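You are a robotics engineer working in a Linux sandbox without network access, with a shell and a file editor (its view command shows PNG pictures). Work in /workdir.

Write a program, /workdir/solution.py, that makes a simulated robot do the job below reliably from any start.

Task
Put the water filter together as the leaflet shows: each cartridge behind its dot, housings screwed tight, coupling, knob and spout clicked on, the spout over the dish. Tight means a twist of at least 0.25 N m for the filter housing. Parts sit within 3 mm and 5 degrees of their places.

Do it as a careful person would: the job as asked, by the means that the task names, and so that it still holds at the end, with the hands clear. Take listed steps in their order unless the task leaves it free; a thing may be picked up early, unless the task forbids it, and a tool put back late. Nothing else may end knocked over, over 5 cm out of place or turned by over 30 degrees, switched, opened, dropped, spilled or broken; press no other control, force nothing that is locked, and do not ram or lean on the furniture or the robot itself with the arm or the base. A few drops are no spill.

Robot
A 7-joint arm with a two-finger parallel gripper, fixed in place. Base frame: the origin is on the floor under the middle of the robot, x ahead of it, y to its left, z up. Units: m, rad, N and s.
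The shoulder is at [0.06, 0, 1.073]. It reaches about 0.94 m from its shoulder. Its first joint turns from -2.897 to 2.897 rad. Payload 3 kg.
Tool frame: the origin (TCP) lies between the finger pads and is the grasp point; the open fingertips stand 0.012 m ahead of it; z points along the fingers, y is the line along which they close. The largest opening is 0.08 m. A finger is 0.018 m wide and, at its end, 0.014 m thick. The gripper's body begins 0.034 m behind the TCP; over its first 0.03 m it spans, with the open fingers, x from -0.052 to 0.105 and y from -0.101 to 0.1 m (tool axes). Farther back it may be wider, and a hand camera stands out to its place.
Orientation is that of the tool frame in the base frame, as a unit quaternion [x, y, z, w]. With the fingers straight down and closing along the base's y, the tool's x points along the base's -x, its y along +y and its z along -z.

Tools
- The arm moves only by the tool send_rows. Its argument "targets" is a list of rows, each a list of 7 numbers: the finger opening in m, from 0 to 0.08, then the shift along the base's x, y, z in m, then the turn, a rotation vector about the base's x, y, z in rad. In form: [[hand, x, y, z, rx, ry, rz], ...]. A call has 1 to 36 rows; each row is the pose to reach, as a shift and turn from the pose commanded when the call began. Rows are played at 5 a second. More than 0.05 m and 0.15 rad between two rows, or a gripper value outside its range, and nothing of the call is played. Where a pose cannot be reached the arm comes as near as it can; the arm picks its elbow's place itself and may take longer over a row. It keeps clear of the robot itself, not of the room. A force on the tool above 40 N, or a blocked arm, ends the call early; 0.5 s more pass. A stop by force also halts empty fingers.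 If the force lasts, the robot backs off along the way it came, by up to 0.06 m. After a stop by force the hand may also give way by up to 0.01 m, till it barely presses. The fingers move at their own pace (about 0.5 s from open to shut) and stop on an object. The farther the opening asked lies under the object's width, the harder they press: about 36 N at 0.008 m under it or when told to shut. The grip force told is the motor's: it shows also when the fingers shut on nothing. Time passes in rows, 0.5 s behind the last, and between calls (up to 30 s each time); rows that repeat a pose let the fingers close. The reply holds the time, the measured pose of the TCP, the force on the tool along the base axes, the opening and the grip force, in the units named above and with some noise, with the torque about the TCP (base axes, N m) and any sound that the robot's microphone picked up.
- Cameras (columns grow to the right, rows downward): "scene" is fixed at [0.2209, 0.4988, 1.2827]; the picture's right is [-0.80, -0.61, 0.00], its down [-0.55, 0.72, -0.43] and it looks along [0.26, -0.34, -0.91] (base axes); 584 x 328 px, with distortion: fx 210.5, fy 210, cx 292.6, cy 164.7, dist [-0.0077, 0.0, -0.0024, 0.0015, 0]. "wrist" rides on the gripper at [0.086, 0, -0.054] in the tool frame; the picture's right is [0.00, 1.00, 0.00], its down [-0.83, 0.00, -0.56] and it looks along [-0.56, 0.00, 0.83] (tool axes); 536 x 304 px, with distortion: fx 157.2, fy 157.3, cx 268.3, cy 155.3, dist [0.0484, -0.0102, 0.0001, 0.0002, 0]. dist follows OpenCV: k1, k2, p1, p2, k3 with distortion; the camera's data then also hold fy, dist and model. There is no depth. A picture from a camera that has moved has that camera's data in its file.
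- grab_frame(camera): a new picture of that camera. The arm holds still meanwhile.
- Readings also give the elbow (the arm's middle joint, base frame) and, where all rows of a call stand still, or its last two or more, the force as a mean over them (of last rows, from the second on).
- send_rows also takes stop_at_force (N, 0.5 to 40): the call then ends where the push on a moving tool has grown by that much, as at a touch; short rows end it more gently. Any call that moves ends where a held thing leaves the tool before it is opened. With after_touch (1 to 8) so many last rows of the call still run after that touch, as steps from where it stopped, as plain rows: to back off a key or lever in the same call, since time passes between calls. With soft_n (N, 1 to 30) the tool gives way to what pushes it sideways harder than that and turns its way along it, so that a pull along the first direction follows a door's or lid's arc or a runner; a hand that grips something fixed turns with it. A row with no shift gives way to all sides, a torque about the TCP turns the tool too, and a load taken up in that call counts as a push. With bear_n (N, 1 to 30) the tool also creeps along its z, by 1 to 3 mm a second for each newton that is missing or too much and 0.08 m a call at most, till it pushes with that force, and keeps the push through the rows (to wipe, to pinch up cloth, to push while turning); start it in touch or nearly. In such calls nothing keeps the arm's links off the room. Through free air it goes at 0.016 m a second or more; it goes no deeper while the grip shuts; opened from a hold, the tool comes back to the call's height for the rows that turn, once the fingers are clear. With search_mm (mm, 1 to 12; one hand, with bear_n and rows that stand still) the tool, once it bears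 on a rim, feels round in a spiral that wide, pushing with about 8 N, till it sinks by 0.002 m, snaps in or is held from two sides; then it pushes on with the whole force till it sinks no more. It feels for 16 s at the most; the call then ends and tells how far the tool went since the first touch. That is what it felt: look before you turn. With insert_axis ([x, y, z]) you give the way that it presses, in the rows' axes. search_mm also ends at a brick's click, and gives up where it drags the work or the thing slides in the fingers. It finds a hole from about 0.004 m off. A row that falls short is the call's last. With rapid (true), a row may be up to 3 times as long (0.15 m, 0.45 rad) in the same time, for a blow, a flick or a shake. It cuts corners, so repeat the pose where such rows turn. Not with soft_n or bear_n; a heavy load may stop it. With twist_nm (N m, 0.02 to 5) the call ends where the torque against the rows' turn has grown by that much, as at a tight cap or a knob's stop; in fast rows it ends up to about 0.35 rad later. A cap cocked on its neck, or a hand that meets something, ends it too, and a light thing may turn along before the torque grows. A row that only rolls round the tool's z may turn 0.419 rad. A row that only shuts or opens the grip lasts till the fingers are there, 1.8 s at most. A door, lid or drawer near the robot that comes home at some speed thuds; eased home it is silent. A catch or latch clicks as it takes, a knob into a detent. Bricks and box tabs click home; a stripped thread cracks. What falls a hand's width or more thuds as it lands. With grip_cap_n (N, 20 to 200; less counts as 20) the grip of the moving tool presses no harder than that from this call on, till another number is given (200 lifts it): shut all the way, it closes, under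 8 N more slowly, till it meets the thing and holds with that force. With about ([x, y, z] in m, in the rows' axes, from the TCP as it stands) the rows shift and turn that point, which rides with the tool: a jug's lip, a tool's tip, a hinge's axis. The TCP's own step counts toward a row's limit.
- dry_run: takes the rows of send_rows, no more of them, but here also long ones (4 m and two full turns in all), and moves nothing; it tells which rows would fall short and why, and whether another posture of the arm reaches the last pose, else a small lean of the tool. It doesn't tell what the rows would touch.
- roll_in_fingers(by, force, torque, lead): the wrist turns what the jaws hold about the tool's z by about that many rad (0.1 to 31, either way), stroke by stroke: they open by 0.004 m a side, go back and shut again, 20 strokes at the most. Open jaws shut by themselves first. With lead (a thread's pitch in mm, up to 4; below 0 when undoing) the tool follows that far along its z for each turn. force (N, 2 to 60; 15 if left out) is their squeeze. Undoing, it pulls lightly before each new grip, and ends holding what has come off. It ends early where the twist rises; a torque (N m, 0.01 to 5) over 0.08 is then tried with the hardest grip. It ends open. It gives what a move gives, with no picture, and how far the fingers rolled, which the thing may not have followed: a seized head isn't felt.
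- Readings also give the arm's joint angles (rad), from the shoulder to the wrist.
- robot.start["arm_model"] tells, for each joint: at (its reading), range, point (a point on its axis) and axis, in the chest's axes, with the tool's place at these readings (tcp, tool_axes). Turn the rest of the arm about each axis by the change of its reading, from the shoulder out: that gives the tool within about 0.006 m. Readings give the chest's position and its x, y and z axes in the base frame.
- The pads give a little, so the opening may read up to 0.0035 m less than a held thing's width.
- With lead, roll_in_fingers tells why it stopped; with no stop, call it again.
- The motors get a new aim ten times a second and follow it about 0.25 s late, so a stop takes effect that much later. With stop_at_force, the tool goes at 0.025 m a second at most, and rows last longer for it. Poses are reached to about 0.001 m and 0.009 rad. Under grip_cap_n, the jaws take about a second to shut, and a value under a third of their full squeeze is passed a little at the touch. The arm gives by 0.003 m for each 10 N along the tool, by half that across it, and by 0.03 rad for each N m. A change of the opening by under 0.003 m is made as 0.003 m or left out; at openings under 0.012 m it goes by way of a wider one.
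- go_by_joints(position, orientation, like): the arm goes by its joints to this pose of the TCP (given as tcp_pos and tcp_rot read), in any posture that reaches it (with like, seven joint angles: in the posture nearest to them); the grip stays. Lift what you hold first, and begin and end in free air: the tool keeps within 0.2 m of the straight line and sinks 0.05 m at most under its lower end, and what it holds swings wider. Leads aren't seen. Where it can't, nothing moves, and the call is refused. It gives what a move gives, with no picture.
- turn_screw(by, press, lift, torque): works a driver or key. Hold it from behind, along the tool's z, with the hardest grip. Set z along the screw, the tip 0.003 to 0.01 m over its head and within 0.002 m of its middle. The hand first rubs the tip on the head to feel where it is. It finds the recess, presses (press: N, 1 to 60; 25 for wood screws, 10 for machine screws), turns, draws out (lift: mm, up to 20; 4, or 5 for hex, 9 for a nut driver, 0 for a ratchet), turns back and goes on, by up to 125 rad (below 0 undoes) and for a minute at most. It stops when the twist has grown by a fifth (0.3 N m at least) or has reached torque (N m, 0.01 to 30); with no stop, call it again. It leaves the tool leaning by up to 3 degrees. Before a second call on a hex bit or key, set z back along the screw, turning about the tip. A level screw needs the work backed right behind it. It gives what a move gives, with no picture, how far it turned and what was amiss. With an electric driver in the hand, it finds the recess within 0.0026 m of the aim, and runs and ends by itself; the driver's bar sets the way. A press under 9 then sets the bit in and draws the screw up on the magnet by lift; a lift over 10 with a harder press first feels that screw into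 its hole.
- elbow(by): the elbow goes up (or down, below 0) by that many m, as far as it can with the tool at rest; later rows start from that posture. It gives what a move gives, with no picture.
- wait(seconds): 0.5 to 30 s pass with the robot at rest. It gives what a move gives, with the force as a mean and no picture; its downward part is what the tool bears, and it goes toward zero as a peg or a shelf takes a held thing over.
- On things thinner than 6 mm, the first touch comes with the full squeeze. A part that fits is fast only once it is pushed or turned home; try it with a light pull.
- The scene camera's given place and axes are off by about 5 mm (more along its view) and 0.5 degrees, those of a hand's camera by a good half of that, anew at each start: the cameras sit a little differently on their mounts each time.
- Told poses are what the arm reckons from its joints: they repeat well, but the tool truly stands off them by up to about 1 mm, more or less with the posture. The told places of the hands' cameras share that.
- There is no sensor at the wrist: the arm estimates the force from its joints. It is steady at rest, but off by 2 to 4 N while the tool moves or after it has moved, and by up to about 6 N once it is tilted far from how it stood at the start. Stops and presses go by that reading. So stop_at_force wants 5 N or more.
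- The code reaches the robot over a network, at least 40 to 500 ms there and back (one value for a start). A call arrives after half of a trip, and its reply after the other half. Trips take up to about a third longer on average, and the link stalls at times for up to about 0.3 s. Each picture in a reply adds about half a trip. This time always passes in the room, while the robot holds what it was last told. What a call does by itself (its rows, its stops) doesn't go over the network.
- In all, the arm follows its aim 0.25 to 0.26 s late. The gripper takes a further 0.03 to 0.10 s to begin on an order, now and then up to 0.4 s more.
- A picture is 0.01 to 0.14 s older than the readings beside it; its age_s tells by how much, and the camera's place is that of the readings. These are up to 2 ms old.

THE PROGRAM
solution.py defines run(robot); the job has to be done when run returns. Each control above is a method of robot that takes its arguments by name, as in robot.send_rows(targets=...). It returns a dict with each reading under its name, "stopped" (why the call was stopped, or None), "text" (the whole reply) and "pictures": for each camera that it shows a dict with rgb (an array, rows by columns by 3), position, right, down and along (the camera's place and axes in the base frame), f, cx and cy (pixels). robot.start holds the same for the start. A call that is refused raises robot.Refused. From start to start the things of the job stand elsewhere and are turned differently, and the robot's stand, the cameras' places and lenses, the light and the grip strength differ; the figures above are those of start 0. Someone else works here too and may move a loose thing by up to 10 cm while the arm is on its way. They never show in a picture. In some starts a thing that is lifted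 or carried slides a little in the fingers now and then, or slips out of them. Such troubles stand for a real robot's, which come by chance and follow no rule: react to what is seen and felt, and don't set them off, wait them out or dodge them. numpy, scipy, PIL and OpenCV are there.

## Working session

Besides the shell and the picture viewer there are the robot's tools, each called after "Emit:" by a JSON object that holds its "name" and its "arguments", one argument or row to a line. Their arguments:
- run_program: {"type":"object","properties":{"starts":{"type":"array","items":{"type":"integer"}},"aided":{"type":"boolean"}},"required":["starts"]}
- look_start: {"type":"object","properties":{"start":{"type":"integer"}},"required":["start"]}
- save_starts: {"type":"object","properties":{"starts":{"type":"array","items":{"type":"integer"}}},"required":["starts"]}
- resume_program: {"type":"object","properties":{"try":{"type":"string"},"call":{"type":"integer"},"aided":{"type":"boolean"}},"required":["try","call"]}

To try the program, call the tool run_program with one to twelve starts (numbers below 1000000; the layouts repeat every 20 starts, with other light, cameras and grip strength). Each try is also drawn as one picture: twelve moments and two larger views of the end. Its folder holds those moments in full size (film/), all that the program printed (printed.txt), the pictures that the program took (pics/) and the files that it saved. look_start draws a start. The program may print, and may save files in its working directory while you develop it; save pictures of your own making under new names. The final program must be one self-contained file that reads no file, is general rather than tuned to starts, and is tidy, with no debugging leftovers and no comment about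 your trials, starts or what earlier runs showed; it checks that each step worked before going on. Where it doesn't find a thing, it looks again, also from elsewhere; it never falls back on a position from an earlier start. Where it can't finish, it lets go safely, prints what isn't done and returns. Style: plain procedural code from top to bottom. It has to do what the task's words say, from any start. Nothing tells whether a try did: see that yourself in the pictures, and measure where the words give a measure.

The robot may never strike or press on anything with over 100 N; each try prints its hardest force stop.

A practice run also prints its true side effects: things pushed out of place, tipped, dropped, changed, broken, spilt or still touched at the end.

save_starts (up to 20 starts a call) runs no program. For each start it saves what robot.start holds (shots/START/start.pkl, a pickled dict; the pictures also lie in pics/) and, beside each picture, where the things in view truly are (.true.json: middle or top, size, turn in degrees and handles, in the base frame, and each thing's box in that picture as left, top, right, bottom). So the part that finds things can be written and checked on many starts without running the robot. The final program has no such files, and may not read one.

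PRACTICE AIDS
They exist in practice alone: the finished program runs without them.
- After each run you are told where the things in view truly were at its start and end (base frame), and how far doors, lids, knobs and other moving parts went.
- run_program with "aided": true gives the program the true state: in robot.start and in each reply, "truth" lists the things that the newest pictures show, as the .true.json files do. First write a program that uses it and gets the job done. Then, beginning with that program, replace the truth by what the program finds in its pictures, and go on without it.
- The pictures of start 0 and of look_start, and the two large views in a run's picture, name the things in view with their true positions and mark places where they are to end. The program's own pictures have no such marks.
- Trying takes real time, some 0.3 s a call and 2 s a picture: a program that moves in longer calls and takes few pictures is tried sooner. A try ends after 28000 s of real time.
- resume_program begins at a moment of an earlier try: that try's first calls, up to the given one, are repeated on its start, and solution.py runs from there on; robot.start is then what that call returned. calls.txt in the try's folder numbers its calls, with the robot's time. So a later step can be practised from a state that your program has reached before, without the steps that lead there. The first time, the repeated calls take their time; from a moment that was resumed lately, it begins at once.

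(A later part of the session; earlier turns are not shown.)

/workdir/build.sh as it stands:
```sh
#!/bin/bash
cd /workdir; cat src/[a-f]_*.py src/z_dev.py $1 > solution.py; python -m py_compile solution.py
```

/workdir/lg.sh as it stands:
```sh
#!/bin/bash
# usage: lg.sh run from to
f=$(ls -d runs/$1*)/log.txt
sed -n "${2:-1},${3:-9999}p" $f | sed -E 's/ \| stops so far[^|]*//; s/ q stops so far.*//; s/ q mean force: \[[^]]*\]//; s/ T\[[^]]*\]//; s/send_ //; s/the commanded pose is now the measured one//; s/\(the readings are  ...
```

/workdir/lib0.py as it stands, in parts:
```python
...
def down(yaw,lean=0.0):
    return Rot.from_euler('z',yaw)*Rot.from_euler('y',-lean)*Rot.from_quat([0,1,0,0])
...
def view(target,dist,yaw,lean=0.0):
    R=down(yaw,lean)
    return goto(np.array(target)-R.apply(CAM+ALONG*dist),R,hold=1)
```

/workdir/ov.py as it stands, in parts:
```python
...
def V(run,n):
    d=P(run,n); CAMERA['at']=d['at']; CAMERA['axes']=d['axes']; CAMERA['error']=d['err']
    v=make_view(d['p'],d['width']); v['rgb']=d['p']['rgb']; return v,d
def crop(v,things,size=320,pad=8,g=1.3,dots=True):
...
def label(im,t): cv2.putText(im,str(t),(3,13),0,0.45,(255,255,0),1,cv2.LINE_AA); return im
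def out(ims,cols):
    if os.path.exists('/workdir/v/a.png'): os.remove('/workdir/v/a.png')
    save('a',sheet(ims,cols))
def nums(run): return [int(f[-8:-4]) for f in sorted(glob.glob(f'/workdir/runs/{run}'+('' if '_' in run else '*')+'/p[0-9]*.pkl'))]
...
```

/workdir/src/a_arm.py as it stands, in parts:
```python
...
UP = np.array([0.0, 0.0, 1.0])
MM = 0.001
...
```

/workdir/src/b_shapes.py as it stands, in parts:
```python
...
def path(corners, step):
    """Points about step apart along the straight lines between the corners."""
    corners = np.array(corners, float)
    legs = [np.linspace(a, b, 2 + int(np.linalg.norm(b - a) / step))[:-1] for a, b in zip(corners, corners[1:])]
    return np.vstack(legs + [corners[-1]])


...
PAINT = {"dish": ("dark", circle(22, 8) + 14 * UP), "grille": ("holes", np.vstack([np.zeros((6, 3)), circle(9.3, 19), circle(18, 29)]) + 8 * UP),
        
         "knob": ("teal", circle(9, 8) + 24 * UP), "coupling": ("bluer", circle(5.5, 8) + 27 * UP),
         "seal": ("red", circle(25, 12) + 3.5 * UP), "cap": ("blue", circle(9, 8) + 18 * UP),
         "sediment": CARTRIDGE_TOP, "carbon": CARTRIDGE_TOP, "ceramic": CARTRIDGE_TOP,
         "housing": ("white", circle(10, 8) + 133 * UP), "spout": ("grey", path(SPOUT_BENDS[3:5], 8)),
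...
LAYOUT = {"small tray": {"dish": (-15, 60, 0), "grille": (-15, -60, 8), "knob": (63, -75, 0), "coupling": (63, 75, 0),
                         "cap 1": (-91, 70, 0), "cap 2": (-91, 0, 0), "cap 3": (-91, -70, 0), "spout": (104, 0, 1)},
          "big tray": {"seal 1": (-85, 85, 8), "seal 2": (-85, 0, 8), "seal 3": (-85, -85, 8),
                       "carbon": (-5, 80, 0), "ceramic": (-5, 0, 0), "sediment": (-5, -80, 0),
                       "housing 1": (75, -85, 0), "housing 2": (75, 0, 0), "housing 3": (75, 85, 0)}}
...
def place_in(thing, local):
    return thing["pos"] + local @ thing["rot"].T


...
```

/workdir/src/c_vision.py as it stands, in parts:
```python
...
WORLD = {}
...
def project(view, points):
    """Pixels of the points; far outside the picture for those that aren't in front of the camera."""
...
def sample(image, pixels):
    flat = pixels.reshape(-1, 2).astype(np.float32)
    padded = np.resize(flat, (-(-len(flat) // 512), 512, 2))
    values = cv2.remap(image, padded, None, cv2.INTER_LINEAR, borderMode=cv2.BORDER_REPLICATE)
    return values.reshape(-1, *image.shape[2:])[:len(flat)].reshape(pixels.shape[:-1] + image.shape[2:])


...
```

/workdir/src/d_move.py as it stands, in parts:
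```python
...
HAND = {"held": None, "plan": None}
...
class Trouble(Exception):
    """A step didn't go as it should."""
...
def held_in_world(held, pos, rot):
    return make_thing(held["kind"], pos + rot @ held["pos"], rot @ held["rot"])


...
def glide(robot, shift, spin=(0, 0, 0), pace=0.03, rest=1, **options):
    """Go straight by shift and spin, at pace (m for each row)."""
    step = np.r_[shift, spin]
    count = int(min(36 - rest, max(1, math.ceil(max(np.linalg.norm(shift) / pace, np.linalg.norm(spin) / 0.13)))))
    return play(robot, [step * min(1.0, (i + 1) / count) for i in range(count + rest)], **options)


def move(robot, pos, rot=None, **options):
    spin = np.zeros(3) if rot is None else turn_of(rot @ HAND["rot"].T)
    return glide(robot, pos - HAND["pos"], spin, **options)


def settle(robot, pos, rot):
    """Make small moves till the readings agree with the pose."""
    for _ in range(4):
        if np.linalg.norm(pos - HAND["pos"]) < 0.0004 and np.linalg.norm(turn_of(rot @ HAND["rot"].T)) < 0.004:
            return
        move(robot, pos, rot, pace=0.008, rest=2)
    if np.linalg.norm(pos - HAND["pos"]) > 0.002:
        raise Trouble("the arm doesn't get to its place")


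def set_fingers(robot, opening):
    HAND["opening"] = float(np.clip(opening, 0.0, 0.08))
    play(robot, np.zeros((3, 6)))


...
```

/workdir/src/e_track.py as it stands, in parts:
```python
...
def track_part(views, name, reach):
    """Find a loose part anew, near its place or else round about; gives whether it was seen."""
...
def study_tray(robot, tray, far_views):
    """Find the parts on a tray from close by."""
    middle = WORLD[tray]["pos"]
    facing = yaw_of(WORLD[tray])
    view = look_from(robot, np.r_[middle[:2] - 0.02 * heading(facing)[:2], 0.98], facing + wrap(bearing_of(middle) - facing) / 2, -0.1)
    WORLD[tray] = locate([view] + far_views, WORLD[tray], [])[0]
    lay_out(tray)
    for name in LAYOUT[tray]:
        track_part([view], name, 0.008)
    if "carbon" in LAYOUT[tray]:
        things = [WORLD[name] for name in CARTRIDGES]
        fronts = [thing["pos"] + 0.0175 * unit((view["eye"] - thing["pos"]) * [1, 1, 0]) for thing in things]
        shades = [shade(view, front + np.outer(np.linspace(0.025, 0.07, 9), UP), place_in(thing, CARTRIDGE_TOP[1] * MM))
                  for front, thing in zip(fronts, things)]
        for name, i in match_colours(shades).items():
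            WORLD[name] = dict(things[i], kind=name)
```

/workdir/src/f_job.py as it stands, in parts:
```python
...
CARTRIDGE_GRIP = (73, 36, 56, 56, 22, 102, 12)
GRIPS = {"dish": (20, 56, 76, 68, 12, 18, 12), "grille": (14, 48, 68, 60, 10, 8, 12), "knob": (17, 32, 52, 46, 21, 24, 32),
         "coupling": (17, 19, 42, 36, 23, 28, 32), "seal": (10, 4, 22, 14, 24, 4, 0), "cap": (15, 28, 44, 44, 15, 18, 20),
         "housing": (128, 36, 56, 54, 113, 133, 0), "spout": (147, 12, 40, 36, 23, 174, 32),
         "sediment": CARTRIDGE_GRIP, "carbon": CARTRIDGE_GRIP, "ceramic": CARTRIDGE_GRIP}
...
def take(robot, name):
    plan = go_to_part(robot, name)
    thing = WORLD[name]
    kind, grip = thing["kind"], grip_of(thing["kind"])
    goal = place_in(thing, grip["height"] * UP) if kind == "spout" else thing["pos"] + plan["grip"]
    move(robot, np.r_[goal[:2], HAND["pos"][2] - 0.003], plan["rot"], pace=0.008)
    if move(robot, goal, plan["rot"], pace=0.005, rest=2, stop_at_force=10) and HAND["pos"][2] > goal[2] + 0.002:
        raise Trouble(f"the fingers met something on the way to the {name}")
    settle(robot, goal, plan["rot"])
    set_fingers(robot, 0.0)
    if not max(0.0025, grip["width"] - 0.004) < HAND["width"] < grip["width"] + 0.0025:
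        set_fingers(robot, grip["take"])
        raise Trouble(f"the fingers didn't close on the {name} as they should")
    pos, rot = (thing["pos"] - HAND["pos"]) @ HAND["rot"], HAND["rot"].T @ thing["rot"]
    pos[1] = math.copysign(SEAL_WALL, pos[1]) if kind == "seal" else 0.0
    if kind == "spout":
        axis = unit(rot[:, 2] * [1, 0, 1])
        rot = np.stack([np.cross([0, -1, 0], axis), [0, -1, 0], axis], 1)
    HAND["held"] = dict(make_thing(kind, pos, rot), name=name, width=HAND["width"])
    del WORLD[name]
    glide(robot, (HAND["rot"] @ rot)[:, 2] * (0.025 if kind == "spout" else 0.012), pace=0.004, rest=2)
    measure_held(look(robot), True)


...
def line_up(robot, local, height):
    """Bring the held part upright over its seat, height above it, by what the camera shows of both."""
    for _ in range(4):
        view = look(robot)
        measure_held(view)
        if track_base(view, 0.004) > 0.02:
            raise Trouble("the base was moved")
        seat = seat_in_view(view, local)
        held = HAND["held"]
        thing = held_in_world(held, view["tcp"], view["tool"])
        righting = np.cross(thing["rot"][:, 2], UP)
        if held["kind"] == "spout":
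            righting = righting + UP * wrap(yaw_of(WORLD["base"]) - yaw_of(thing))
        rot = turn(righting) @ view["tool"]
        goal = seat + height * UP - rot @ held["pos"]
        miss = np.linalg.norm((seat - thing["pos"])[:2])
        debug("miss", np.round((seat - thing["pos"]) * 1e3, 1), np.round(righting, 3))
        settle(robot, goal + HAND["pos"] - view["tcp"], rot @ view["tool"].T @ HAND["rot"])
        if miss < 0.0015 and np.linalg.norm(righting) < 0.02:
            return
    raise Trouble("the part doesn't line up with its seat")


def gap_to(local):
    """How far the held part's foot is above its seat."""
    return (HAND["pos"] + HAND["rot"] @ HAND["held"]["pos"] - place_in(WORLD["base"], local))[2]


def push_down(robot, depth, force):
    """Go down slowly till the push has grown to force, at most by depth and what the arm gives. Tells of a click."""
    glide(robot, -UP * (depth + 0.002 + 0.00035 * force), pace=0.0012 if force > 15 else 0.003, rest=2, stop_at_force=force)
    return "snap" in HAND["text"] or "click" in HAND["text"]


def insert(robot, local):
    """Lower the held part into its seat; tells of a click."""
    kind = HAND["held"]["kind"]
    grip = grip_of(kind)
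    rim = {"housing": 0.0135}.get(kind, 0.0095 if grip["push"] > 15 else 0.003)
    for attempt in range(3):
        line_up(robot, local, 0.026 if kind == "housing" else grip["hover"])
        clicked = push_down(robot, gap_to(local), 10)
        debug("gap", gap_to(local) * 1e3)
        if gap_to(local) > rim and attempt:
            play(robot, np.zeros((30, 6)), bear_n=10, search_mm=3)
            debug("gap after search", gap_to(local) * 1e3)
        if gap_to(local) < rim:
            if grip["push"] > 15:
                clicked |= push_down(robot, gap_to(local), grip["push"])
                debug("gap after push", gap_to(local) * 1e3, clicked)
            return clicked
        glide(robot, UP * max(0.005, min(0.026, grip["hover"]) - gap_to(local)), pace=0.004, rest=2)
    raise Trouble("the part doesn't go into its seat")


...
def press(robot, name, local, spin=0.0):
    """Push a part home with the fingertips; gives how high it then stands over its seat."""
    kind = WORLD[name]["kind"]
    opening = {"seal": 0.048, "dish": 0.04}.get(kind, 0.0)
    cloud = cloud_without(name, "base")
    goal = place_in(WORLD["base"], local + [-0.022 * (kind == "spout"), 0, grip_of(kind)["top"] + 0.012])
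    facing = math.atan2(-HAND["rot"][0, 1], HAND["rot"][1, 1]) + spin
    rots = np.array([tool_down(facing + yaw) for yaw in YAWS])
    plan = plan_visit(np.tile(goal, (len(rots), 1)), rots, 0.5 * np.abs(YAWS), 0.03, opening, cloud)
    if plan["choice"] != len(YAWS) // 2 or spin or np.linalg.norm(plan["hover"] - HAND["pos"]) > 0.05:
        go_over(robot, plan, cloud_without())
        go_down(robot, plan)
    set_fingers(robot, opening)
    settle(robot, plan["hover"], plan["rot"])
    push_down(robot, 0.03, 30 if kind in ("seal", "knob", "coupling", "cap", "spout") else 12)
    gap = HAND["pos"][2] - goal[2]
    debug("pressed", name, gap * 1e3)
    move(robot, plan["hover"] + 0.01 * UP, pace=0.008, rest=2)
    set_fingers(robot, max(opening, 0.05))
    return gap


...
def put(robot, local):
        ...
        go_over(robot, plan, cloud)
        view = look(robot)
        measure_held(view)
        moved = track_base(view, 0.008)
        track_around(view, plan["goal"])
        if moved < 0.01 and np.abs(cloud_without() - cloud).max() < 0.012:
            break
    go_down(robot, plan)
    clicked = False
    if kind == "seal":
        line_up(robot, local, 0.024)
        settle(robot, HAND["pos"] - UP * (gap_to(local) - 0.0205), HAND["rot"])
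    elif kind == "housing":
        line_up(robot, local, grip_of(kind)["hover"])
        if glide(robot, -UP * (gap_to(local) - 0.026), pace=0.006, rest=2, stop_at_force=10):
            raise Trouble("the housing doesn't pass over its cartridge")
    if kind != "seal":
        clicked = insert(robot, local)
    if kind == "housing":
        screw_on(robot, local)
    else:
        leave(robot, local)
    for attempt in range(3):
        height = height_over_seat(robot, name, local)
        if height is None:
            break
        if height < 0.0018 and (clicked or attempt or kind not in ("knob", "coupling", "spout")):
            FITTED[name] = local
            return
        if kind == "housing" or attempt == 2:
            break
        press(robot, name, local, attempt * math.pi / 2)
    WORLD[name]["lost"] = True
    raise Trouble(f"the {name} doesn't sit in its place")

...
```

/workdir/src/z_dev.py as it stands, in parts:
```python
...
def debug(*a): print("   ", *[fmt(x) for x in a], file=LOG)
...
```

```bash
cd /workdir && ls runs && W=260 ./lg.sh 023 30 200
```

```text
002_start1
003_start0
004_start0
005_start0
006_start0
007_start0
008_start0
009_start0
010_start0
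011_start0
012_start0
013_start0
014_start0
015_start0
016_start0
017_start0
018_start0
019_start0
020_start0
021_start0
022_start11
022_start14
022_start3
022_start5
022_start7
022_start9
023_start0
    plan 0 [0.0, 0.0, 0.0] [0.2, -0.2, -0.0, 2.7, -0.0, 0.7, 1.3]
    travel 0 1
#17 go_by  t30 p[0.4562, 0.0962, 0.95] F[-1.3, 1.9, -1.3] w0.08 q[0.2, -0.2, 0.0, 2.7, 0.0, 0.7, 1.3] 
#18  t31 p[0.457, 0.0952, 0.9502] F[-1.9, 2.4, -2.2] w0.08 q 
    base [2.7, 2.7] -0.17 0.67
    plan 0 [0.0, 0.0, 0.0] [0.4, -0.1, -0.0, 2.6, 0.0, 0.7, -0.7]
    travel 0 1
#20 go_by  t36 p[0.4524, 0.1884, 0.95] F[-2.0, -0.4, -1.0] w0.08 q[0.5, -0.1, -0.1, 2.6, -0.0, 0.7, -0.7] 
#21  t37 p[0.4536, 0.1889, 0.9499] F[-3.4, 0.7, -2.4] w0.08 q 
    base [-0.1, -4.8] 0.24 0.7
    plan 0 [0.0, 0.0, 0.0] [0.2, 0.2, -0.0, 2.6, 0.0, 0.3, 0.2]
    travel 0 1
#23 go_by  t41 p[0.479, 0.0946, 0.9469] F[-2.2, 1.9, -1.8] w0.08 q[0.2, -0.2, -0.0, 2.6, 0.0, 0.7, 0.2] 
#24  t42 p[0.479, 0.0955, 0.9469] F[-0.9, 1.1, -0.8] w0.08 q 
#25  t45 p[0.4787, 0.095, 0.8206] F[-1.7, 1.5, -1.9] w0.08
    base [0.5, 6.6] 0.02 0.48
    plan 0.49 [0.0, 0.0, 0.0] [1.0, 0.2, -0.7, 2.8, -0.5, -0.1, 0.8]
#27  t48 p[0.4788, 0.0949, 0.9467] F[-3.2, 1.5, -1.6] w0.08 q 
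    travel 0 1
#28 go_by  t50 p[0.4254, 0.1576, 0.9467] F[-1.0, 1.9, -1.2] w0.08 q[1.1, -0.4, -0.8, 2.8, -0.8, 0.5, 0.9] 
#29  t51 p[0.4249, 0.1586, 0.9468] F[-1.6, 0.7, -2.2] w0.08 q 
#30  t54 p[0.4261, 0.1575, 0.8303] F[-0.9, 2.0, -2.6] w0.08
    base [1.3, -4.3] -0.08 0.44
    camera [-1.87, -2.26, 6.05, -0.48, 0.37, 0.07] 0.6823
    leaflet 15.46
    shades [[-0.14000000059604645, 0.019999999552965164], [1.4600000381469727, 0.029999999329447746], [0.5, 1.0399999618530273]]
    plan 0 [0.0, 0.0, 0.0] [1.0, 0.2, -0.0, 2.1, 0.1, 1.0, 0.5]
#32  t59 p[0.4255, 0.157, 0.9477] F[-2.0, -0.1, -2.1] w0.08 q 
    travel 0 1
#33 go_by  t62 p[0.3527, 0.4642, 0.9799] F[-2.5, 1.6, -2.0] w0.08 q[1.0, 0.2, -0.0, 2.1, 0.1, 1.0, 0.5] 
#34  t64 p[0.351, 0.4673, 0.9803] F[-2.4, -0.3, -1.0] w0.08 q 
    part seal 1 [4.4, 1.6] 0.49
    part seal 2 [4.4, 0.6] 0.54
    part seal 3 [4.6, 1.4] 0.66
    part carbon [4.7, 1.6] 0.66
    part ceramic [4.9, 1.5] 0.61
    part sediment [4.6, 1.3] 0.57
    part housing 1 [4.0, 1.3] 0.42
    part housing 2 [4.4, 1.0] 0.47
    part housing 3 [4.4, 1.2] 0.49
    shades [[0.4300000071525574, -0.10999999940395355], [1.3300000429153442, -0.1899999976158142], [0.6499999761581421, 0.7699999809265137]]
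    plan 0 [0.0, 0.0, 0.0] [-0.5, -0.4, 0.0, 2.7, -0.0, 0.9, -0.2]
    travel 0.31 1
#36 go_by  t69 p[0.3832, -0.183, 0.9801] F[-1.2, 1.5, -3.5] w0.08 q[-0.5, -0.4, -0.0, 2.7, -0.0, 0.9, -0.2] 
#37  t70 p[0.3836, -0.1825, 0.98] F[-1.0, 1.5, -3.4] w0.08 q 
    part dish [-6.0, -0.3] 0.47
    part grille [-6.0, -0.3] 0.36
    part knob [-5.8, -0.5] 0.72
    part coupling [-5.6, -0.8] 0.73
    part cap 1 [-5.4, -0.9] 0.68
    part cap 2 [-5.4, -0.6] 0.48
    part cap 3 [-5.7, -0.6] 0.69
    part spout [-7.6, -0.3] 0.55
    ===== dish
    plan 2 [0.0247, 0.0247, 0.0] [0.3, 0.5, -0.6, 2.8, -0.6, -0.2, 1.7]
    travel 0 1
#39 go_by  t76 p[0.4162, -0.0946, 0.9469] F[-1.2, 1.3, -3.2] w0.08 q[0.4, -0.4, -0.7, 2.8, -0.7, 0.7, 1.7] 
#40  t77 p[0.4172, -0.0946, 0.9467] F[-1.4, 2.1, -2.8] w0.08 q 
#41  t79 p[0.4171, -0.0946, 0.9467] F[-1.4, 2.1, -2.9] w0.076
    part dish [0.5, -0.6] 0.63
    part grille [0.2, -0.5] 0.47
    part knob [0.4, -0.0] 0.72
    part coupling [0.2, -0.1] 0.72
    part cap 1 [0.2, 0.2] 0.7
    part cap 2 [-0.0, -0.2] 0.72
    part cap 3 [-0.1, -0.4] 0.68
    part spout [1.6, -0.8] 0.56
#43  t82 p[0.4165, -0.0941, 0.7754] F[-2.1, 0.4, -1.9] w0.076 q 
#44  t84 p[0.3915, -0.119, 0.7753] F[-2.2, 2.7, -1.6] w0.076
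    part dish [0.6, 1.4] 0.62
#46  t86 p[0.3933, -0.1189, 0.7719] F[-0.2, 1.0, -3.1] w0.076 q 
#47 {'stop_at_force': 10} t89 p[0.3927, -0.1185, 0.7447] F[-1.5, 1.6, -4.2] w0.076
#48  t90 p[0.3929, -0.1183, 0.7453] F[-0.5, 0.5, -2.8] w0.076
#49  t92 p[0.3928, -0.1186, 0.7453] F[0.4, 2.3, -3.2] w0.0546
#50  t94 p[0.3926, -0.1184, 0.7577] F[-1.3, 1.7, -1.9] w0.0546
    held [-0.2, 0.6, 0.0] [-0.0, -0.0, -0.0] 0.47 0.5
    plan 0.92 [0.0, 0.0, 0.0] [0.3, 0.4, -0.3, 2.8, -0.2, -0.3, 0.5]
#52  t97 p[0.3932, -0.1183, 0.7745] F[-3.2, 1.6, -3.6] w0.0546 q 
#53  t98 p[0.4179, -0.0934, 0.7752] F[-2.3, 1.8, -3.1] w0.0546 q 
#54  t100 p[0.4169, -0.0934, 0.9596] F[-2.5, 1.3, -4.7] w0.0546 q 
    travel 0 1
#55 go_by  t103 p[0.4265, 0.012, 0.9597] F[-1.2, 0.1, -3.8] w0.0546 q[0.7, -0.6, -0.8, 2.9, -0.8, 0.6, 0.8] 
#56  t104 p[0.4264, 0.0121, 0.96] F[-2.1, 1.5, -4.5] w0.0546 q 
    held [-0.1, 0.1, 0.0] [-0.0, -0.0, -0.0] 0.62 0.63
    base [-0.1, -1.1] 0.04 0.74
    part grille [0.9, 0.5] 0.54
    part coupling [0.5, -0.1] 0.7
    part spout [0.7, -0.2] 0.55
#58  t108 p[0.4267, 0.0125, 0.7617] F[-1.1, 1.6, -2.4] w0.0546
    held [0.0, 0.0, -0.0] [-0.0, 0.0, 0.0] 0.55 0.59
    base [-0.7, 1.2] 0.13 0.47
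    miss [-0.2, -0.7, -12.5] [0.002, -0.006, 0.0]
#60  t110 p[0.4268, 0.012, 0.7614] F[-3.1, 2.1, -3.3] w0.0545
#61  t112 p[0.426, 0.0116, 0.7614] F[-1.3, 2.9, -3.0] w0.0545
#62  t113 p[0.4268, 0.0122, 0.7612] F[-3.0, 1.1, -3.1] w0.0545
#63  t115 p[0.4262, 0.0112, 0.761] F[0.7, 1.6, -2.8] w0.0545
#64 {'stop_at_force': 10} t117 p[0.4266, 0.0121, 0.7494] F[-3.9, 2.7, -1.8] w0.0545 q stopped in row 7: the force on the tool changed by as much as was asked; the commanded pose now lies on the row's line, as far along as the tool got
    gap 0.1032
#65  t119 p[0.4266, 0.0121, 0.7495] F[-3.5, 2.3, -3.3] w0.0675
#66  t121 p[0.4262, 0.0122, 0.7743] F[-0.9, 0.8, -2.4] w0.0675
    base [-0.3, -0.2] -0.01 0.56
    over seat dish [0.2, 0.4, 0.0] 0.63 0.62
    ===== knob
    plan 1.08 [0.0, 0.0, 0.0] [-1.1, 0.6, 0.4, 2.3, -0.2, 0.4, -2.1]
#68  t125 p[0.4263, 0.0117, 0.9474] F[-2.4, 2.1, -2.8] w0.0675 q 
    travel 0 1
#69 go_by  t130 p[0.4592, -0.2601, 0.9467] F[-1.7, 1.2, -0.5] w0.0675 q[-1.0, 0.0, 0.4, 2.4, 0.2, 0.9, -2.3] 
#70  t131 p[0.4592, -0.2599, 0.9468] F[-2.1, 0.8, -0.6] w0.0675 q 
#71  t133 p[0.4593, -0.2599, 0.9468] F[-1.6, 0.0, -2.8] w0.0515
    part knob [0.0, -0.5] 0.66
    part grille [-1.3, -0.4] 0.49
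    part coupling [-0.5, 0.4] 0.66
    part cap 1 [-0.7, 0.0] 0.73
    part cap 2 [-0.5, 0.0] 0.71
    part cap 3 [-0.4, 0.2] 0.71
    part spout [-0.2, -0.0] 0.58
#73  t137 p[0.4591, -0.2609, 0.7728] F[-1.3, 0.7, -1.6] w0.0515
    part knob [-0.1, -0.5] 0.68
#75  t139 p[0.4584, -0.2616, 0.7694] F[-1.5, -0.9, -1.9] w0.0515 q 
#76 {'stop_at_force': 10} t141 p[0.4598, -0.2615, 0.7423] F[-1.1, -0.6, -1.7] w0.0515
#77  t143 p[0.4589, -0.2611, 0.7421] F[-2.4, -0.1, -2.0] w0.0515
#78  t144 p[0.4589, -0.261, 0.7421] F[-1.6, -0.6, -0.5] w0.0515
#79  t146 p[0.4596, -0.2616, 0.7422] F[0.4, 1.5, -0.5] w0.0515
#80  t147 p[0.4586, -0.2615, 0.7418] F[-1.7, -1.0, -2.5] w0.0515
#81  t149 p[0.4586, -0.2615, 0.7417] F[-1.8, -1.2, -2.1] w0.031
#82  t151 p[0.4588, -0.2613, 0.7536] F[-2.1, -0.7, -2.1] w0.031
    held [0.8, 0.8, -0.2] [0.0, -0.0, -0.0] 0.79 0.31
    plan 0.05 [0.0, 0.0, 0.0] [0.0, 0.4, 0.0, 2.7, 0.0, -0.2, -0.1]
#84  t153 p[0.4588, -0.2616, 0.7716] F[-0.6, -0.5, -0.8] w0.031 q 
#85  t156 p[0.4591, -0.2612, 0.9541] F[-2.8, 0.8, -2.2] w0.031 q 
    travel 0 1
#86 go_by  t160 p[0.4823, 0.0151, 0.9535] F[-1.0, 0.2, -2.3] w0.031 q[-0.0, -0.3, 0.0, 2.8, 0.0, 0.4, -0.1] 
#87  t161 p[0.4827, 0.0167, 0.9535] F[-2.3, 0.3, -2.9] w0.031 q 
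    held [0.0, 0.1, -0.0] [-0.0, 0.0, 0.0] 0.64 0.2
    base [1.2, -0.6] 0.12 0.73
    part coupling [0.7, -0.2] 0.72
#89  t165 p[0.4825, 0.0163, 0.7888] F[-1.5, 2.2, -2.2] w0.031
    held [0.0, 0.0, -0.0] [-0.0, 0.0, -0.0] 0.75 0.18
    base [-0.5, 0.7] -0.03 0.44
    miss [1.4, -0.4, -20.9] [0.004, -0.004, 0.0]
#91  t167 p[0.4844, 0.015, 0.7887] F[-1.7, 1.1, -2.6] w0.031
#92  t169 p[0.4837, 0.0159, 0.7886] F[0.1, 2.4, -2.5] w0.031
#93  t170 p[0.4839, 0.016, 0.7896] F[-2.2, 0.0, -0.8] w0.031
#94  t172 p[0.4836, 0.016, 0.7886] F[-2.8, 1.4, -2.1] w0.031
#95 {'stop_at_force': 10} t174 p[0.4837, 0.0158, 0.769] F[-2.1, 1.4, -2.6] w0.031 q stopped in row 9: the force on the tool changed by as much as was asked; the commanded pose now lies on the row's line, as far along as the tool got
    gap 1.298
#96 {'stop_at_force': 32} t178 p[0.484, 0.0159, 0.7647] F[-8.7, -0.3, 27.4] w0.0311 | heard: snap
    gap after push -3.004 True
#97  t180 p[0.4844, 0.0158, 0.7643] F[-1.4, 2.6, -1.9] w0.0461
#98  t182 p[0.4843, 0.0155, 0.7656] F[-0.7, 1.4, -1.3] w0.0461
    TROUBLE the arm stopped: stopped in row 2: the force on the tool passed its limit at 40 N ; 
```

```bash
cd /workdir && python - <<'E'
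import re
def sub(f,a,b):
    s=open(f).read(); assert s.count(a)==1,(f,a,s.count(a)); open(f,'w').write(s.replace(a,b))
s=open('src/d_move.py').read()
i=s.index('def settle('); j=s.index('def set_fingers')
s=s[:i]+'''def settle(robot, pos, rot):
    """Come to the pose from above. The joints' friction then acts as it will on the way farther down."""
    for above in (0.007, 0.0035, 0.0):
        move(robot, pos + above * UP, rot, pace=0.008, rest=1)
    if np.linalg.norm(pos - HAND["pos"]) > 0.003:
        raise Trouble("the arm doesn't get to its place")


'''+s[j:]
open('src/d_move.py','w').write(s)
f='src/f_job.py'
sub(f,'''    settle(robot, goal, plan["rot"])
    set_fingers(robot, 0.0)''','''    set_fingers(robot, 0.0)''')
sub(f,'''    move(robot, np.r_[goal[:2], HAND["pos"][2] - 0.003], plan["rot"], pace=0.008)
''','''    for _ in range(2):
        move(robot, np.r_[goal[:2], HAND["pos"][2] - 0.003], plan["rot"], pace=0.008)
''')
sub(f,'''        settle(robot, goal + HAND["pos"] - view["tcp"], rot @ view["tool"].T @ HAND["rot"])
        if miss < 0.0015 and np.linalg.norm(righting) < 0.02:
            return
''','''        goal, rot = goal + HAND["pos"] - view["tcp"], rot @ view["tool"].T @ HAND["rot"]
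        if miss < 0.0012 and np.linalg.norm(righting) < 0.015:
            for below in (0.0015, 0.003):
                move(robot, goal - below * UP, rot, pace=0.003)
            return
        settle(robot, goal, rot)
''')
s=open(f).read()
i=s.index('def push_down('); j=s.index('def insert(')
s=s[:i]+'''def clicked():
    return "snap" in HAND["text"] or "click" in HAND["text"]


def touch_down(robot, depth):
    """Go down slowly till the push has grown by 10 N, at most by depth and what the arm gives. Tells of a click."""
    glide(robot, -UP * (depth + 0.006), pace=0.003, rest=2, stop_at_force=10)
    return clicked()


def push_home(robot, force):
    """From a light touch, push harder step by step, till a click or up to force, and ease off. Tells of a click."""
    start, light, aim = HAND["pos"][2], HAND["force"][2], 0.0
    heard = False
    while aim < 0.03 and not heard and HAND["force"][2] - light < force - 2:
        step = 0.003 if HAND["force"][2] - light < force - 20 else 0.0013
        if glide(robot, -UP * step, pace=0.0013, rest=2, stop_at_force=40):
            return clicked()
        aim += step
        heard = clicked()
    glide(robot, UP * (aim - start + HAND["pos"][2]), pace=0.003, rest=2)
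    return heard


'''+s[j:]
s=s.replace('''        clicked = push_down(robot, gap_to(local), 10)
''','''        heard = touch_down(robot, gap_to(local))
''').replace('''            if grip["push"] > 15:
                clicked |= push_down(robot, gap_to(local), grip["push"])
                debug("gap after push", gap_to(local) * 1e3, clicked)
            return clicked
''','''            if grip["push"] > 15 and not heard:
                heard = push_home(robot, grip["push"])
                debug("gap after push", gap_to(local) * 1e3, heard)
            return heard
''').replace('''    push_down(robot, 0.03, 30 if kind in ("seal", "knob", "coupling", "cap", "spout") else 12)
''','''    if not touch_down(robot, 0.03) and kind not in ("dish", "grille"):
        push_home(robot, 30 if kind != "seal" else 15)
''').replace('''    clicked = False
    if kind == "seal":
        line_up(robot, local, 0.024)
        settle(robot, HAND["pos"] - UP * (gap_to(local) - 0.0205), HAND["rot"])
''','''    heard = False
    if kind == "seal":
        line_up(robot, local, 0.024)
''').replace('clicked = insert(robot','heard = insert(robot').replace('(clicked or attempt','(heard or attempt')
s=s.replace('"knob": (17, 32, 52, 46, 21, 24, 32)','"knob": (19, 32, 52, 46, 21, 24, 30)').replace('(17, 19, 42, 36, 23, 28, 32)','(18, 19, 42, 36, 23, 28, 30)').replace('23, 174, 32)','23, 174, 30)')
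open(f,'w').write(s)
sub('src/e_track.py','''    for name in LAYOUT[tray]:
        track_part([view], name, 0.008)
''','''    laid = [WORLD[name]["pos"] for name in LAYOUT[tray]]
    for name in LAYOUT[tray]:
        track_part([view], name, 0.01)
    WORLD[tray]["pos"] = WORLD[tray]["pos"] + np.median([WORLD[name]["pos"] - pos for name, pos in zip(LAYOUT[tray], laid)], 0)
''')
E
./build.sh && python - <<'E'
import sys; sys.path.insert(0,'/workdir')
from ov import *
ims=[]
for n in nums('023')[-4:]:
    v,d=V('023',n); 
    h=held_in_world(d['held'],v['tcp'],v['tool']) if d['held'] else d['world']['knob']
    p=project(v,place_in(h,PAINT['knob'][1]*MM)); print(n,sample(v['image'],p).mean(0))
    ims.append(label(crop(v,[h]),n))
out(ims,4)
E
```

```text
74 [37.441227 86.18955  86.33618 ]Traceback (most recent call last):
  File "<stdin>", line 6, in <module>
NameError: name 'held_in_world' is not defined
```

View /workdir/v/a.png

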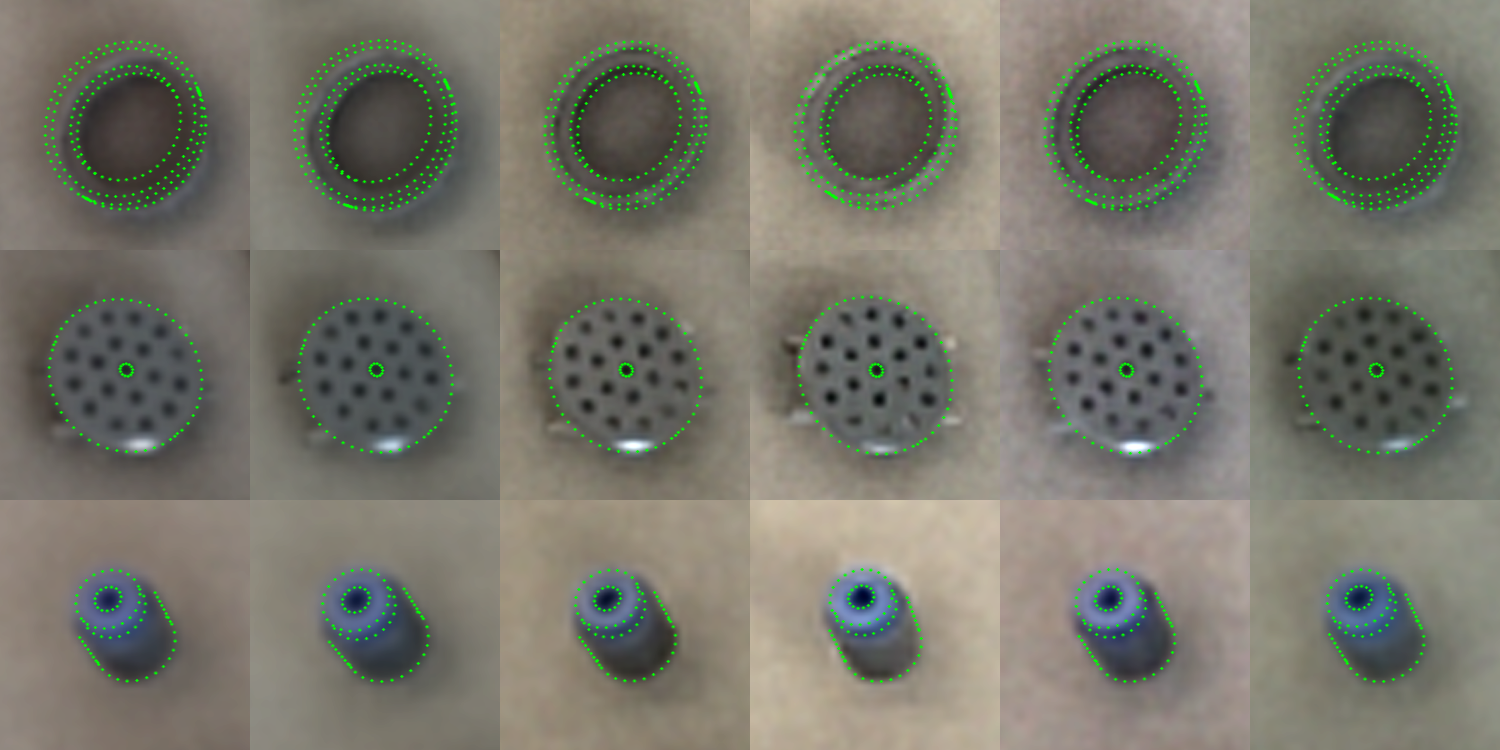

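Emit:
{"name": "run_program", "arguments": {
  "starts": [0],
  "aided": true
}}

```text
start 0: the program ran to its end; ended at 356 s after 187 calls; force stops 0; side effects: filter grille is still touched; picture: runs/024_start0/film.png
truly, at the start (base frame, m): water filter base middle [0.464, 0.142, 0.744], turned -86.0 degrees; housing seal middle [0.297, 0.552, 0.734], turned -2.0 degrees; sediment cartridge middle [0.371, 0.384, 0.775], turned -2.0 degrees; cartridge cap middle [0.318, -0.104, 0.733], turned -5.0 degrees; housing seal middle [0.294, 0.467, 0.734], turned -2.0 degrees; carbon cartridge middle [0.376, 0.544, 0.775], turned -2.0 degrees; cartridge cap middle [0.312, -0.174, 0.733], turned -5.0 degrees; housing seal middle [0.291, 0.382, 0.734], turned -2.0 degrees; ceramic cartridge middle [0.374, 0.464, 0.775], turned -2.0 degrees; cartridge cap middle [0.306, -0.243, 0.733], turned -5.0 degrees; drip dish middle [0.392, -0.12, 0.733], turned -5.0 degrees; drip grille middle [0.382, -0.24, 0.736], turned -5.0 degrees; filter housing middle [0.457, 0.546, 0.79], turned -2.0 degrees; filter housing middle [0.453, 0.461, 0.79], turned -2.0 degrees; filter housing middle [0.45, 0.376, 0.79], turned -2.0 degrees; inlet coupling middle [0.471, -0.112, 0.738], turned -5.0 degrees
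truly, at the end (base frame, m): water filter base middle [0.464, 0.142, 0.744], turned -86.0 degrees; housing seal middle [0.297, 0.552, 0.734], turned -2.0 degrees; sediment cartridge middle [0.371, 0.384, 0.775], turned -2.0 degrees; cartridge cap middle [0.318, -0.104, 0.733], turned -5.0 degrees; housing seal middle [0.294, 0.467, 0.734], turned -2.0 degrees; carbon cartridge middle [0.376, 0.544, 0.775], turned -2.0 degrees; cartridge cap middle [0.312, -0.174, 0.733], turned -5.0 degrees; housing seal middle [0.291, 0.382, 0.734], turned -2.0 degrees; ceramic cartridge middle [0.374, 0.464, 0.775], turned -2.0 degrees; drip dish middle [0.427, 0.012, 0.737], turned 114.0 degrees; drip grille middle [0.43, 0.011, 0.754], turned -70.0 degrees; filter housing middle [0.457, 0.546, 0.79], turned -2.0 degrees; filter housing middle [0.453, 0.461, 0.79], turned -2.0 degrees; filter housing middle [0.45, 0.376, 0.79], turned -2.0 degrees; inlet coupling middle [0.486, 0.287, 0.764], turned 179.0 degrees; tap knob middle [0.483, 0.015, 0.762], turned -88.0 degrees
grille: the part doesn't go into its seat
```

```bash
cd /workdir && cat dv.py && W=200 ./lg.sh 024 128 300
```

```text
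from tools import *
import tools
for f in ('a_arm','b_shapes','c_vision'): exec(open(f'/workdir/src/{f}.py').read())
def overlay(view,things,k=3,g=1.3,pad=12,rgb=None,full=False):
    im=gain(up(view['image'] if rgb is None else rgb,k),g); allp=[]
    for t in things:
        pts,px,nn=seen_edges(aim_view(view),t,[o for o in things if o is not t]); allp.append(px)
        for u in px: cv2.circle(im,(int(round((u[0]+.5)*k-.5)),int(round((u[1]+.5)*k-.5))),0 if k<3 else 1,(0,255,0),-1)
    uv=np.vstack(allp)
    if len(uv) and not full:
        lo=np.maximum((uv.min(0)-pad)*k,0).astype(int); hi=((uv.max(0)+pad)*k).astype(int); im=im[lo[1]:hi[1],lo[0]:hi[0]]
    return np.ascontiguousarray(im[::-1,::-1])
    base [-0.8, -0.9] -0.12 0.71
    part coupling [0.9, -0.4] 0.71
#62  t118 p[0.4268, 0.0116, 0.7605] F[-1.8, 1.7, -3.1] w0.0551
    held [-0.0, -0.0, 0.0] [-0.0, -0.0, -0.0] 0.53 0.53
    base [0.3, 1.3] 0.16 0.52
    miss [0.3, 0.2, -11.5] [-0.005, -0.0, 0.0]
#64  t120 p[0.4271, 0.0129, 0.76] F[-3.1, 0.3, -1.9] w0.0551 q 
#65  t121 p[0.4269, 0.0114, 0.7579] F[-2.1, 2.6, -2.4] w0.0551 q 
#66 {'stop_at_force': 10} t123 p[0.4276, 0.0115, 0.7488] F[-8.8, 1.0, 11.3] w0.0551 q stopped in row 6: the force on the tool changed by as much as was asked; the commanded pose now lies on the row's 
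    gap -0.2976
#67  t125 p[0.4275, 0.0115, 0.7488] F[-1.9, -0.3, -3.0] w0.0681
#68  t127 p[0.4277, 0.0108, 0.774] F[-1.9, 1.1, -2.9] w0.0681
    base [-0.2, -0.5] -0.04 0.5
    over seat dish [0.2, -0.6, -0.2] 0.67 0.63
    ===== knob
    plan 1.04 [0.0, 0.0, 0.0] [-1.1, 0.6, 0.4, 2.4, -0.2, 0.4, -2.1]
#70  t131 p[0.4271, 0.0114, 0.9476] F[-1.5, 1.4, -1.4] w0.0681 q 
    travel 0 1
#71 go_by  t134 p[0.4584, -0.2594, 0.9466] F[-1.8, 2.9, -2.5] w0.0681 q[-1.2, 0.0, 0.6, 2.4, 0.2, 0.9, -2.3] 
#72  t135 p[0.4586, -0.259, 0.9467] F[-1.8, 2.7, -2.5] w0.0681 q 
#73  t137 p[0.4588, -0.2597, 0.9471] F[-1.5, -0.2, -1.9] w0.0521
    part knob [0.3, -1.7] 0.66
    part grille [0.5, -0.3] 0.49
    part coupling [-1.0, -0.2] 0.67
    part cap 1 [-0.9, -0.6] 0.72
    part cap 2 [-0.5, -0.7] 0.72
    part cap 3 [-0.3, -0.5] 0.72
    part spout [2.7, -8.2] 0.58
#75  t141 p[0.4587, -0.2587, 0.774] F[-1.9, -0.4, -1.5] w0.0521
    part knob [0.0, -0.3] 0.68
#77  t143 p[0.4593, -0.2614, 0.7716] F[-2.5, 1.8, -1.2] w0.0521 q 
#78  t144 p[0.4586, -0.2605, 0.7687] F[-1.7, -1.0, -1.3] w0.0521 q 
#79 {'stop_at_force': 10} t146 p[0.4586, -0.2617, 0.744] F[-0.1, -1.8, -2.1] w0.0521
#80  t148 p[0.4586, -0.2617, 0.7441] F[-0.4, -1.6, -2.9] w0.031
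#81  t150 p[0.4587, -0.2616, 0.7558] F[-1.2, 0.5, -0.7] w0.031
    held [0.4, 0.9, -0.1] [0.0, -0.0, -0.0] 0.94 0.39
    plan 0.04 [0.0, 0.0, 0.0] [-0.0, 0.4, 0.0, 2.7, 0.0, -0.1, -0.1]
#83  t152 p[0.4585, -0.2613, 0.7735] F[-1.4, 1.0, -1.5] w0.031 q 
#84  t154 p[0.4589, -0.2616, 0.9563] F[-1.1, 1.0, -0.7] w0.031 q 
    travel 0 1
#85 go_by  t159 p[0.4821, 0.0161, 0.9561] F[-1.0, 0.3, -2.6] w0.031 q[0.0, -0.3, 0.0, 2.8, 0.0, 0.4, -0.1] 
#86  t160 p[0.4828, 0.0153, 0.956] F[-2.2, 0.5, -2.5] w0.031 q 
    held [0.3, 0.2, -0.1] [-0.0, -0.0, 0.0] 0.94 0.27
    base [0.3, -0.5] 0.25 0.71
    part coupling [1.3, 0.3] 0.72
#88  t164 p[0.4821, 0.0157, 0.7913] F[-2.1, 1.2, -4.3] w0.031
    held [-0.2, 0.1, 0.0] [0.0, 0.0, -0.0] 0.88 0.21
    base [-0.7, 0.4] 0.12 0.45
    miss [1.1, -0.2, -21.4] [-0.003, 0.0, 0.0]
#90  t166 p[0.4828, 0.0164, 0.7887] F[-0.8, 0.4, -1.7] w0.031 q 
#91  t167 p[0.4835, 0.0147, 0.7886] F[-2.6, 0.9, -1.8] w0.031 q 
#92 {'stop_at_force': 10} t170 p[0.4833, 0.0157, 0.7711] F[-3.6, 0.0, -1.4] w0.031 q stopped in row 9: the force on the tool changed by as much as was asked; the commanded pose now lies on the row's l
    gap 0.9947
#93 {'stop_at_force': 40} t172 p[0.4835, 0.0159, 0.7708] F[-4.6, 0.2, 6.8] w0.031
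#94 {'stop_at_force': 40} t174 p[0.4835, 0.0158, 0.7707] F[-5.3, 1.7, 13.8] w0.031
#95 {'stop_at_force': 40} t175 p[0.4835, 0.0158, 0.7706] F[-5.9, 1.7, 16.4] w0.031
#96 {'stop_at_force': 40} t177 p[0.4831, 0.0158, 0.7697] F[-8.1, 2.9, 19.8] w0.031 | heard: snap
#97  t178 p[0.4832, 0.0157, 0.7697] F[-2.6, 3.6, -0.5] w0.031
    gap after push -0.4033 True
#98  t180 p[0.484, 0.015, 0.7696] F[-1.2, 2.0, -1.3] w0.046
#99  t182 p[0.4835, 0.0148, 0.7943] F[-1.5, 1.7, -4.3] w0.046
    base [0.5, 0.1] 0 0.47
    over seat knob [-0.0, -0.0, -0.6] 0.7 0.67
    ===== coupling
    plan 0.66 [0.0, 0.0, 0.0] [-0.3, 0.5, 0.0, 2.6, 0.0, 0.1, 1.8]
#101  t186 p[0.4836, 0.015, 0.9472] F[-0.1, 0.3, -2.7] w0.046 q 
    travel 0 1
#102 go_by  t190 p[0.4721, -0.1104, 0.9469] F[-1.6, 2.0, -2.5] w0.046 q[-0.3, -0.2, 0.0, 2.6, 0.0, 0.7, 1.8] 
#103  t191 p[0.4722, -0.1106, 0.947] F[-1.9, 1.8, -0.6] w0.046 q 
#104  t192 p[0.4722, -0.1106, 0.947] F[-2.0, 1.8, -0.6] w0.042
    part coupling [-0.8, -1.1] 0.73
    part grille [-0.7, -2.3] 0.42
    part cap 1 [0.4, -0.4] 0.63
    part cap 2 [0.1, -0.3] 0.54
    part cap 3 [-0.0, -0.8] 0.56
    part spout [0.6, -1.0] 0.61
#106  t196 p[0.4724, -0.1108, 0.7742] F[-4.0, 1.2, -3.0] w0.042
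    part coupling [0.5, 0.3] 0.73
#108  t198 p[0.4721, -0.1118, 0.7715] F[0.1, 1.1, -0.6] w0.042 q 
#109  t200 p[0.4721, -0.1116, 0.7685] F[-1.3, 1.0, -1.9] w0.042 q 
#110 {'stop_at_force': 10} t202 p[0.4722, -0.1113, 0.7419] F[-2.3, 0.5, -2.2] w0.042
#111  t204 p[0.4722, -0.1113, 0.742] F[-2.3, 0.5, -2.3] w0.0181
#112  t206 p[0.4721, -0.1113, 0.7537] F[-3.6, -0.5, -3.6] w0.0181
    held [0.0, 1.1, 0.0] [0.0, -0.0, 0.0] 0.96 0.39
    plan 0.73 [0.0, 0.0, 0.0] [0.6, 0.5, -0.0, 2.3, 0.0, 0.3, -0.5]
#114  t208 p[0.4718, -0.1108, 0.7739] F[-2.4, 0.2, -2.8] w0.0181 q 
#115  t210 p[0.4714, -0.111, 0.9537] F[-1.9, 0.9, -1.5] w0.0181 q 
    travel 0 1
#116 go_by  t215 p[0.485, 0.288, 0.9527] F[-1.8, 0.8, -2.7] w0.0181 q[0.6, 0.1, -0.0, 2.3, 0.0, 0.8, -0.5] 
#117  t216 p[0.4851, 0.288, 0.9529] F[-2.7, -0.2, -2.6] w0.0181 q 
    held [0.1, 0.0, 0.0] [-0.0, -0.0, -0.0] 0.9 0.7
    base [1.1, 0.3] -0.16 0.68
    part seal 3 [-0.8, -0.8] 0.71
    part ceramic [-1.3, -0.1] 0.54
    part sediment [-1.0, -0.4] 0.45
    part housing 1 [0.1, -1.0] 0.54
    part housing 2 [-0.5, -0.2] 0.52
#119  t220 p[0.486, 0.288, 0.7916] F[-2.5, 1.3, -2.2] w0.0181
    held [-0.0, 0.0, -0.0] [0.0, -0.0, -0.0] 0.82 0.65
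    base [0.5, -0.3] 0.6 0.56
    miss [-0.3, -0.9, -23.3] [-0.008, -0.0, 0.0]
#121  t222 p[0.4852, 0.2874, 0.7894] F[-3.2, 0.4, -2.0] w0.0181 q 
#122  t223 p[0.4862, 0.2867, 0.7891] F[-2.6, 0.4, -3.3] w0.0181 q 
#123 {'stop_at_force': 10} t226 p[0.4863, 0.2872, 0.7747] F[-1.8, 2.3, -3.2] w0.0181 q stopped in row 8: the force on the tool changed by as much as was asked; the commanded pose now lies on the row's
    gap 6.697
#124 {'stop_at_force': 40} t228 p[0.4863, 0.2872, 0.7743] F[-3.5, 0.7, 1.2] w0.0181
#125 {'stop_at_force': 40} t229 p[0.4863, 0.2874, 0.7734] F[-4.8, 0.2, 5.0] w0.0181
#126 {'stop_at_force': 40} t231 p[0.4862, 0.2873, 0.7726] F[-4.5, 0.7, 9.9] w0.0181
#127 {'stop_at_force': 40} t233 p[0.4862, 0.2873, 0.7723] F[-5.1, 0.0, 12.4] w0.0181
#128 {'stop_at_force': 40} t234 p[0.4863, 0.2872, 0.7719] F[-5.0, -0.4, 13.5] w0.0181
#129 {'stop_at_force': 40} t236 p[0.4866, 0.2875, 0.7681] F[-1.3, 0.4, 10.6] w0.0181 | heard: snap
#130  t238 p[0.4861, 0.2874, 0.7681] F[1.4, 3.7, -3.5] w0.0181
    gap after push 0.09442 True
#131  t240 p[0.4861, 0.2874, 0.768] F[-0.6, 1.3, -0.8] w0.0362
#132  t242 p[0.4863, 0.2872, 0.7986] F[-0.6, 1.9, -2.4] w0.0362
    base [-1.3, -0.0] -0.66 0.56
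    over seat coupling [0.0, 0.0, 0.1] 0.84 0.69
    ===== grille
    plan 1.64 [0.0247, -0.0247, 0.0] [-1.1, 0.4, 0.4, 2.6, -0.0, 0.3, -2.2]
#134  t245 p[0.486, 0.287, 0.9472] F[-1.6, 1.7, -3.0] w0.0362 q 
    travel 0 1
#135 go_by  t249 p[0.4062, -0.2663, 0.9477] F[-2.6, 0.7, -1.8] w0.0362 q[-1.2, -0.1, 0.4, 2.5, 0.3, 0.9, -2.4] 
#136  t251 p[0.4061, -0.2664, 0.9464] F[-1.3, 0.7, -1.3] w0.0362 q 
#137  t252 p[0.4061, -0.2664, 0.9465] F[-1.4, 0.7, -1.4] w0.0682
    part grille [0.6, 2.5] 0.48
    part cap 1 [0.0, 0.0] 0.73
    part cap 2 [-0.1, 0.3] 0.72
    part cap 3 [-0.1, 1.0] 0.71
    part spout [-0.3, 1.0] 0.52
#139  t256 p[0.4058, -0.2663, 0.7763] F[-2.7, 0.5, -1.3] w0.0682 q 
#140  t258 p[0.381, -0.2417, 0.778] F[-2.3, -0.6, -0.8] w0.0682
    part grille [0.2, -0.6] 0.47
#142  t259 p[0.3816, -0.2397, 0.7745] F[-1.7, 1.2, -1.1] w0.0682 q 
#143  t261 p[0.3827, -0.2405, 0.7714] F[-2.1, -0.5, -1.8] w0.0682 q 
#144 {'stop_at_force': 10} t263 p[0.3819, -0.2391, 0.7469] F[0.1, -0.8, -0.7] w0.0682
#145  t265 p[0.3817, -0.239, 0.7468] F[0.0, -0.8, -0.8] w0.0467
#146  t267 p[0.3822, -0.2391, 0.7593] F[-2.0, 0.6, -1.7] w0.0467
    held [1.1, 1.0, -0.2] [0.0, -0.0, 0.0] 0.86 0.49
    plan 0.94 [0.0, 0.0, 0.0] [-0.3, 0.4, 0.4, 2.8, 0.4, -0.3, -0.7]
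#148  t270 p[0.3819, -0.239, 0.7763] F[-2.6, 0.0, -3.0] w0.0467 q 
#149  t271 p[0.4065, -0.2641, 0.7769] F[-2.9, -0.1, -0.9] w0.0467 q 
#150  t273 p[0.4063, -0.2639, 0.9509] F[-0.2, 0.4, -2.3] w0.0467 q 
    travel 0 1
#151 go_by  t276 p[0.4296, 0.0127, 0.9511] F[-2.9, 1.1, -4.0] w0.0467 q[-0.6, -0.5, 0.7, 2.9, 0.7, 0.6, -0.8] 
#152  t278 p[0.429, 0.0122, 0.9511] F[-1.9, -0.3, -3.4] w0.0467 q 
    held [-0.2, 0.2, 0.0] [0.0, 0.0, -0.0] 0.83 0.49
    base [-0.7, -0.7] 0.12 0.69
#154  t282 p[0.4294, 0.0119, 0.7663] F[-2.1, -0.5, -3.4] w0.0467
    held [0.0, -0.1, -0.0] [-0.0, 0.0, -0.0] 0.94 0.58
    base [1.3, 2.3] 0.26 0.39
    miss [1.4, 1.4, -9.4] [-0.004, -0.0, 0.0]
#156  t284 p[0.4309, 0.0139, 0.7735] F[-2.2, 2.0, -4.2] w0.0467 q 
#157  t285 p[0.4308, 0.0126, 0.7712] F[-0.2, 2.7, -2.9] w0.0467 q 
#158  t286 p[0.4308, 0.0139, 0.7667] F[-0.8, 0.6, -3.1] w0.0467 q 
```

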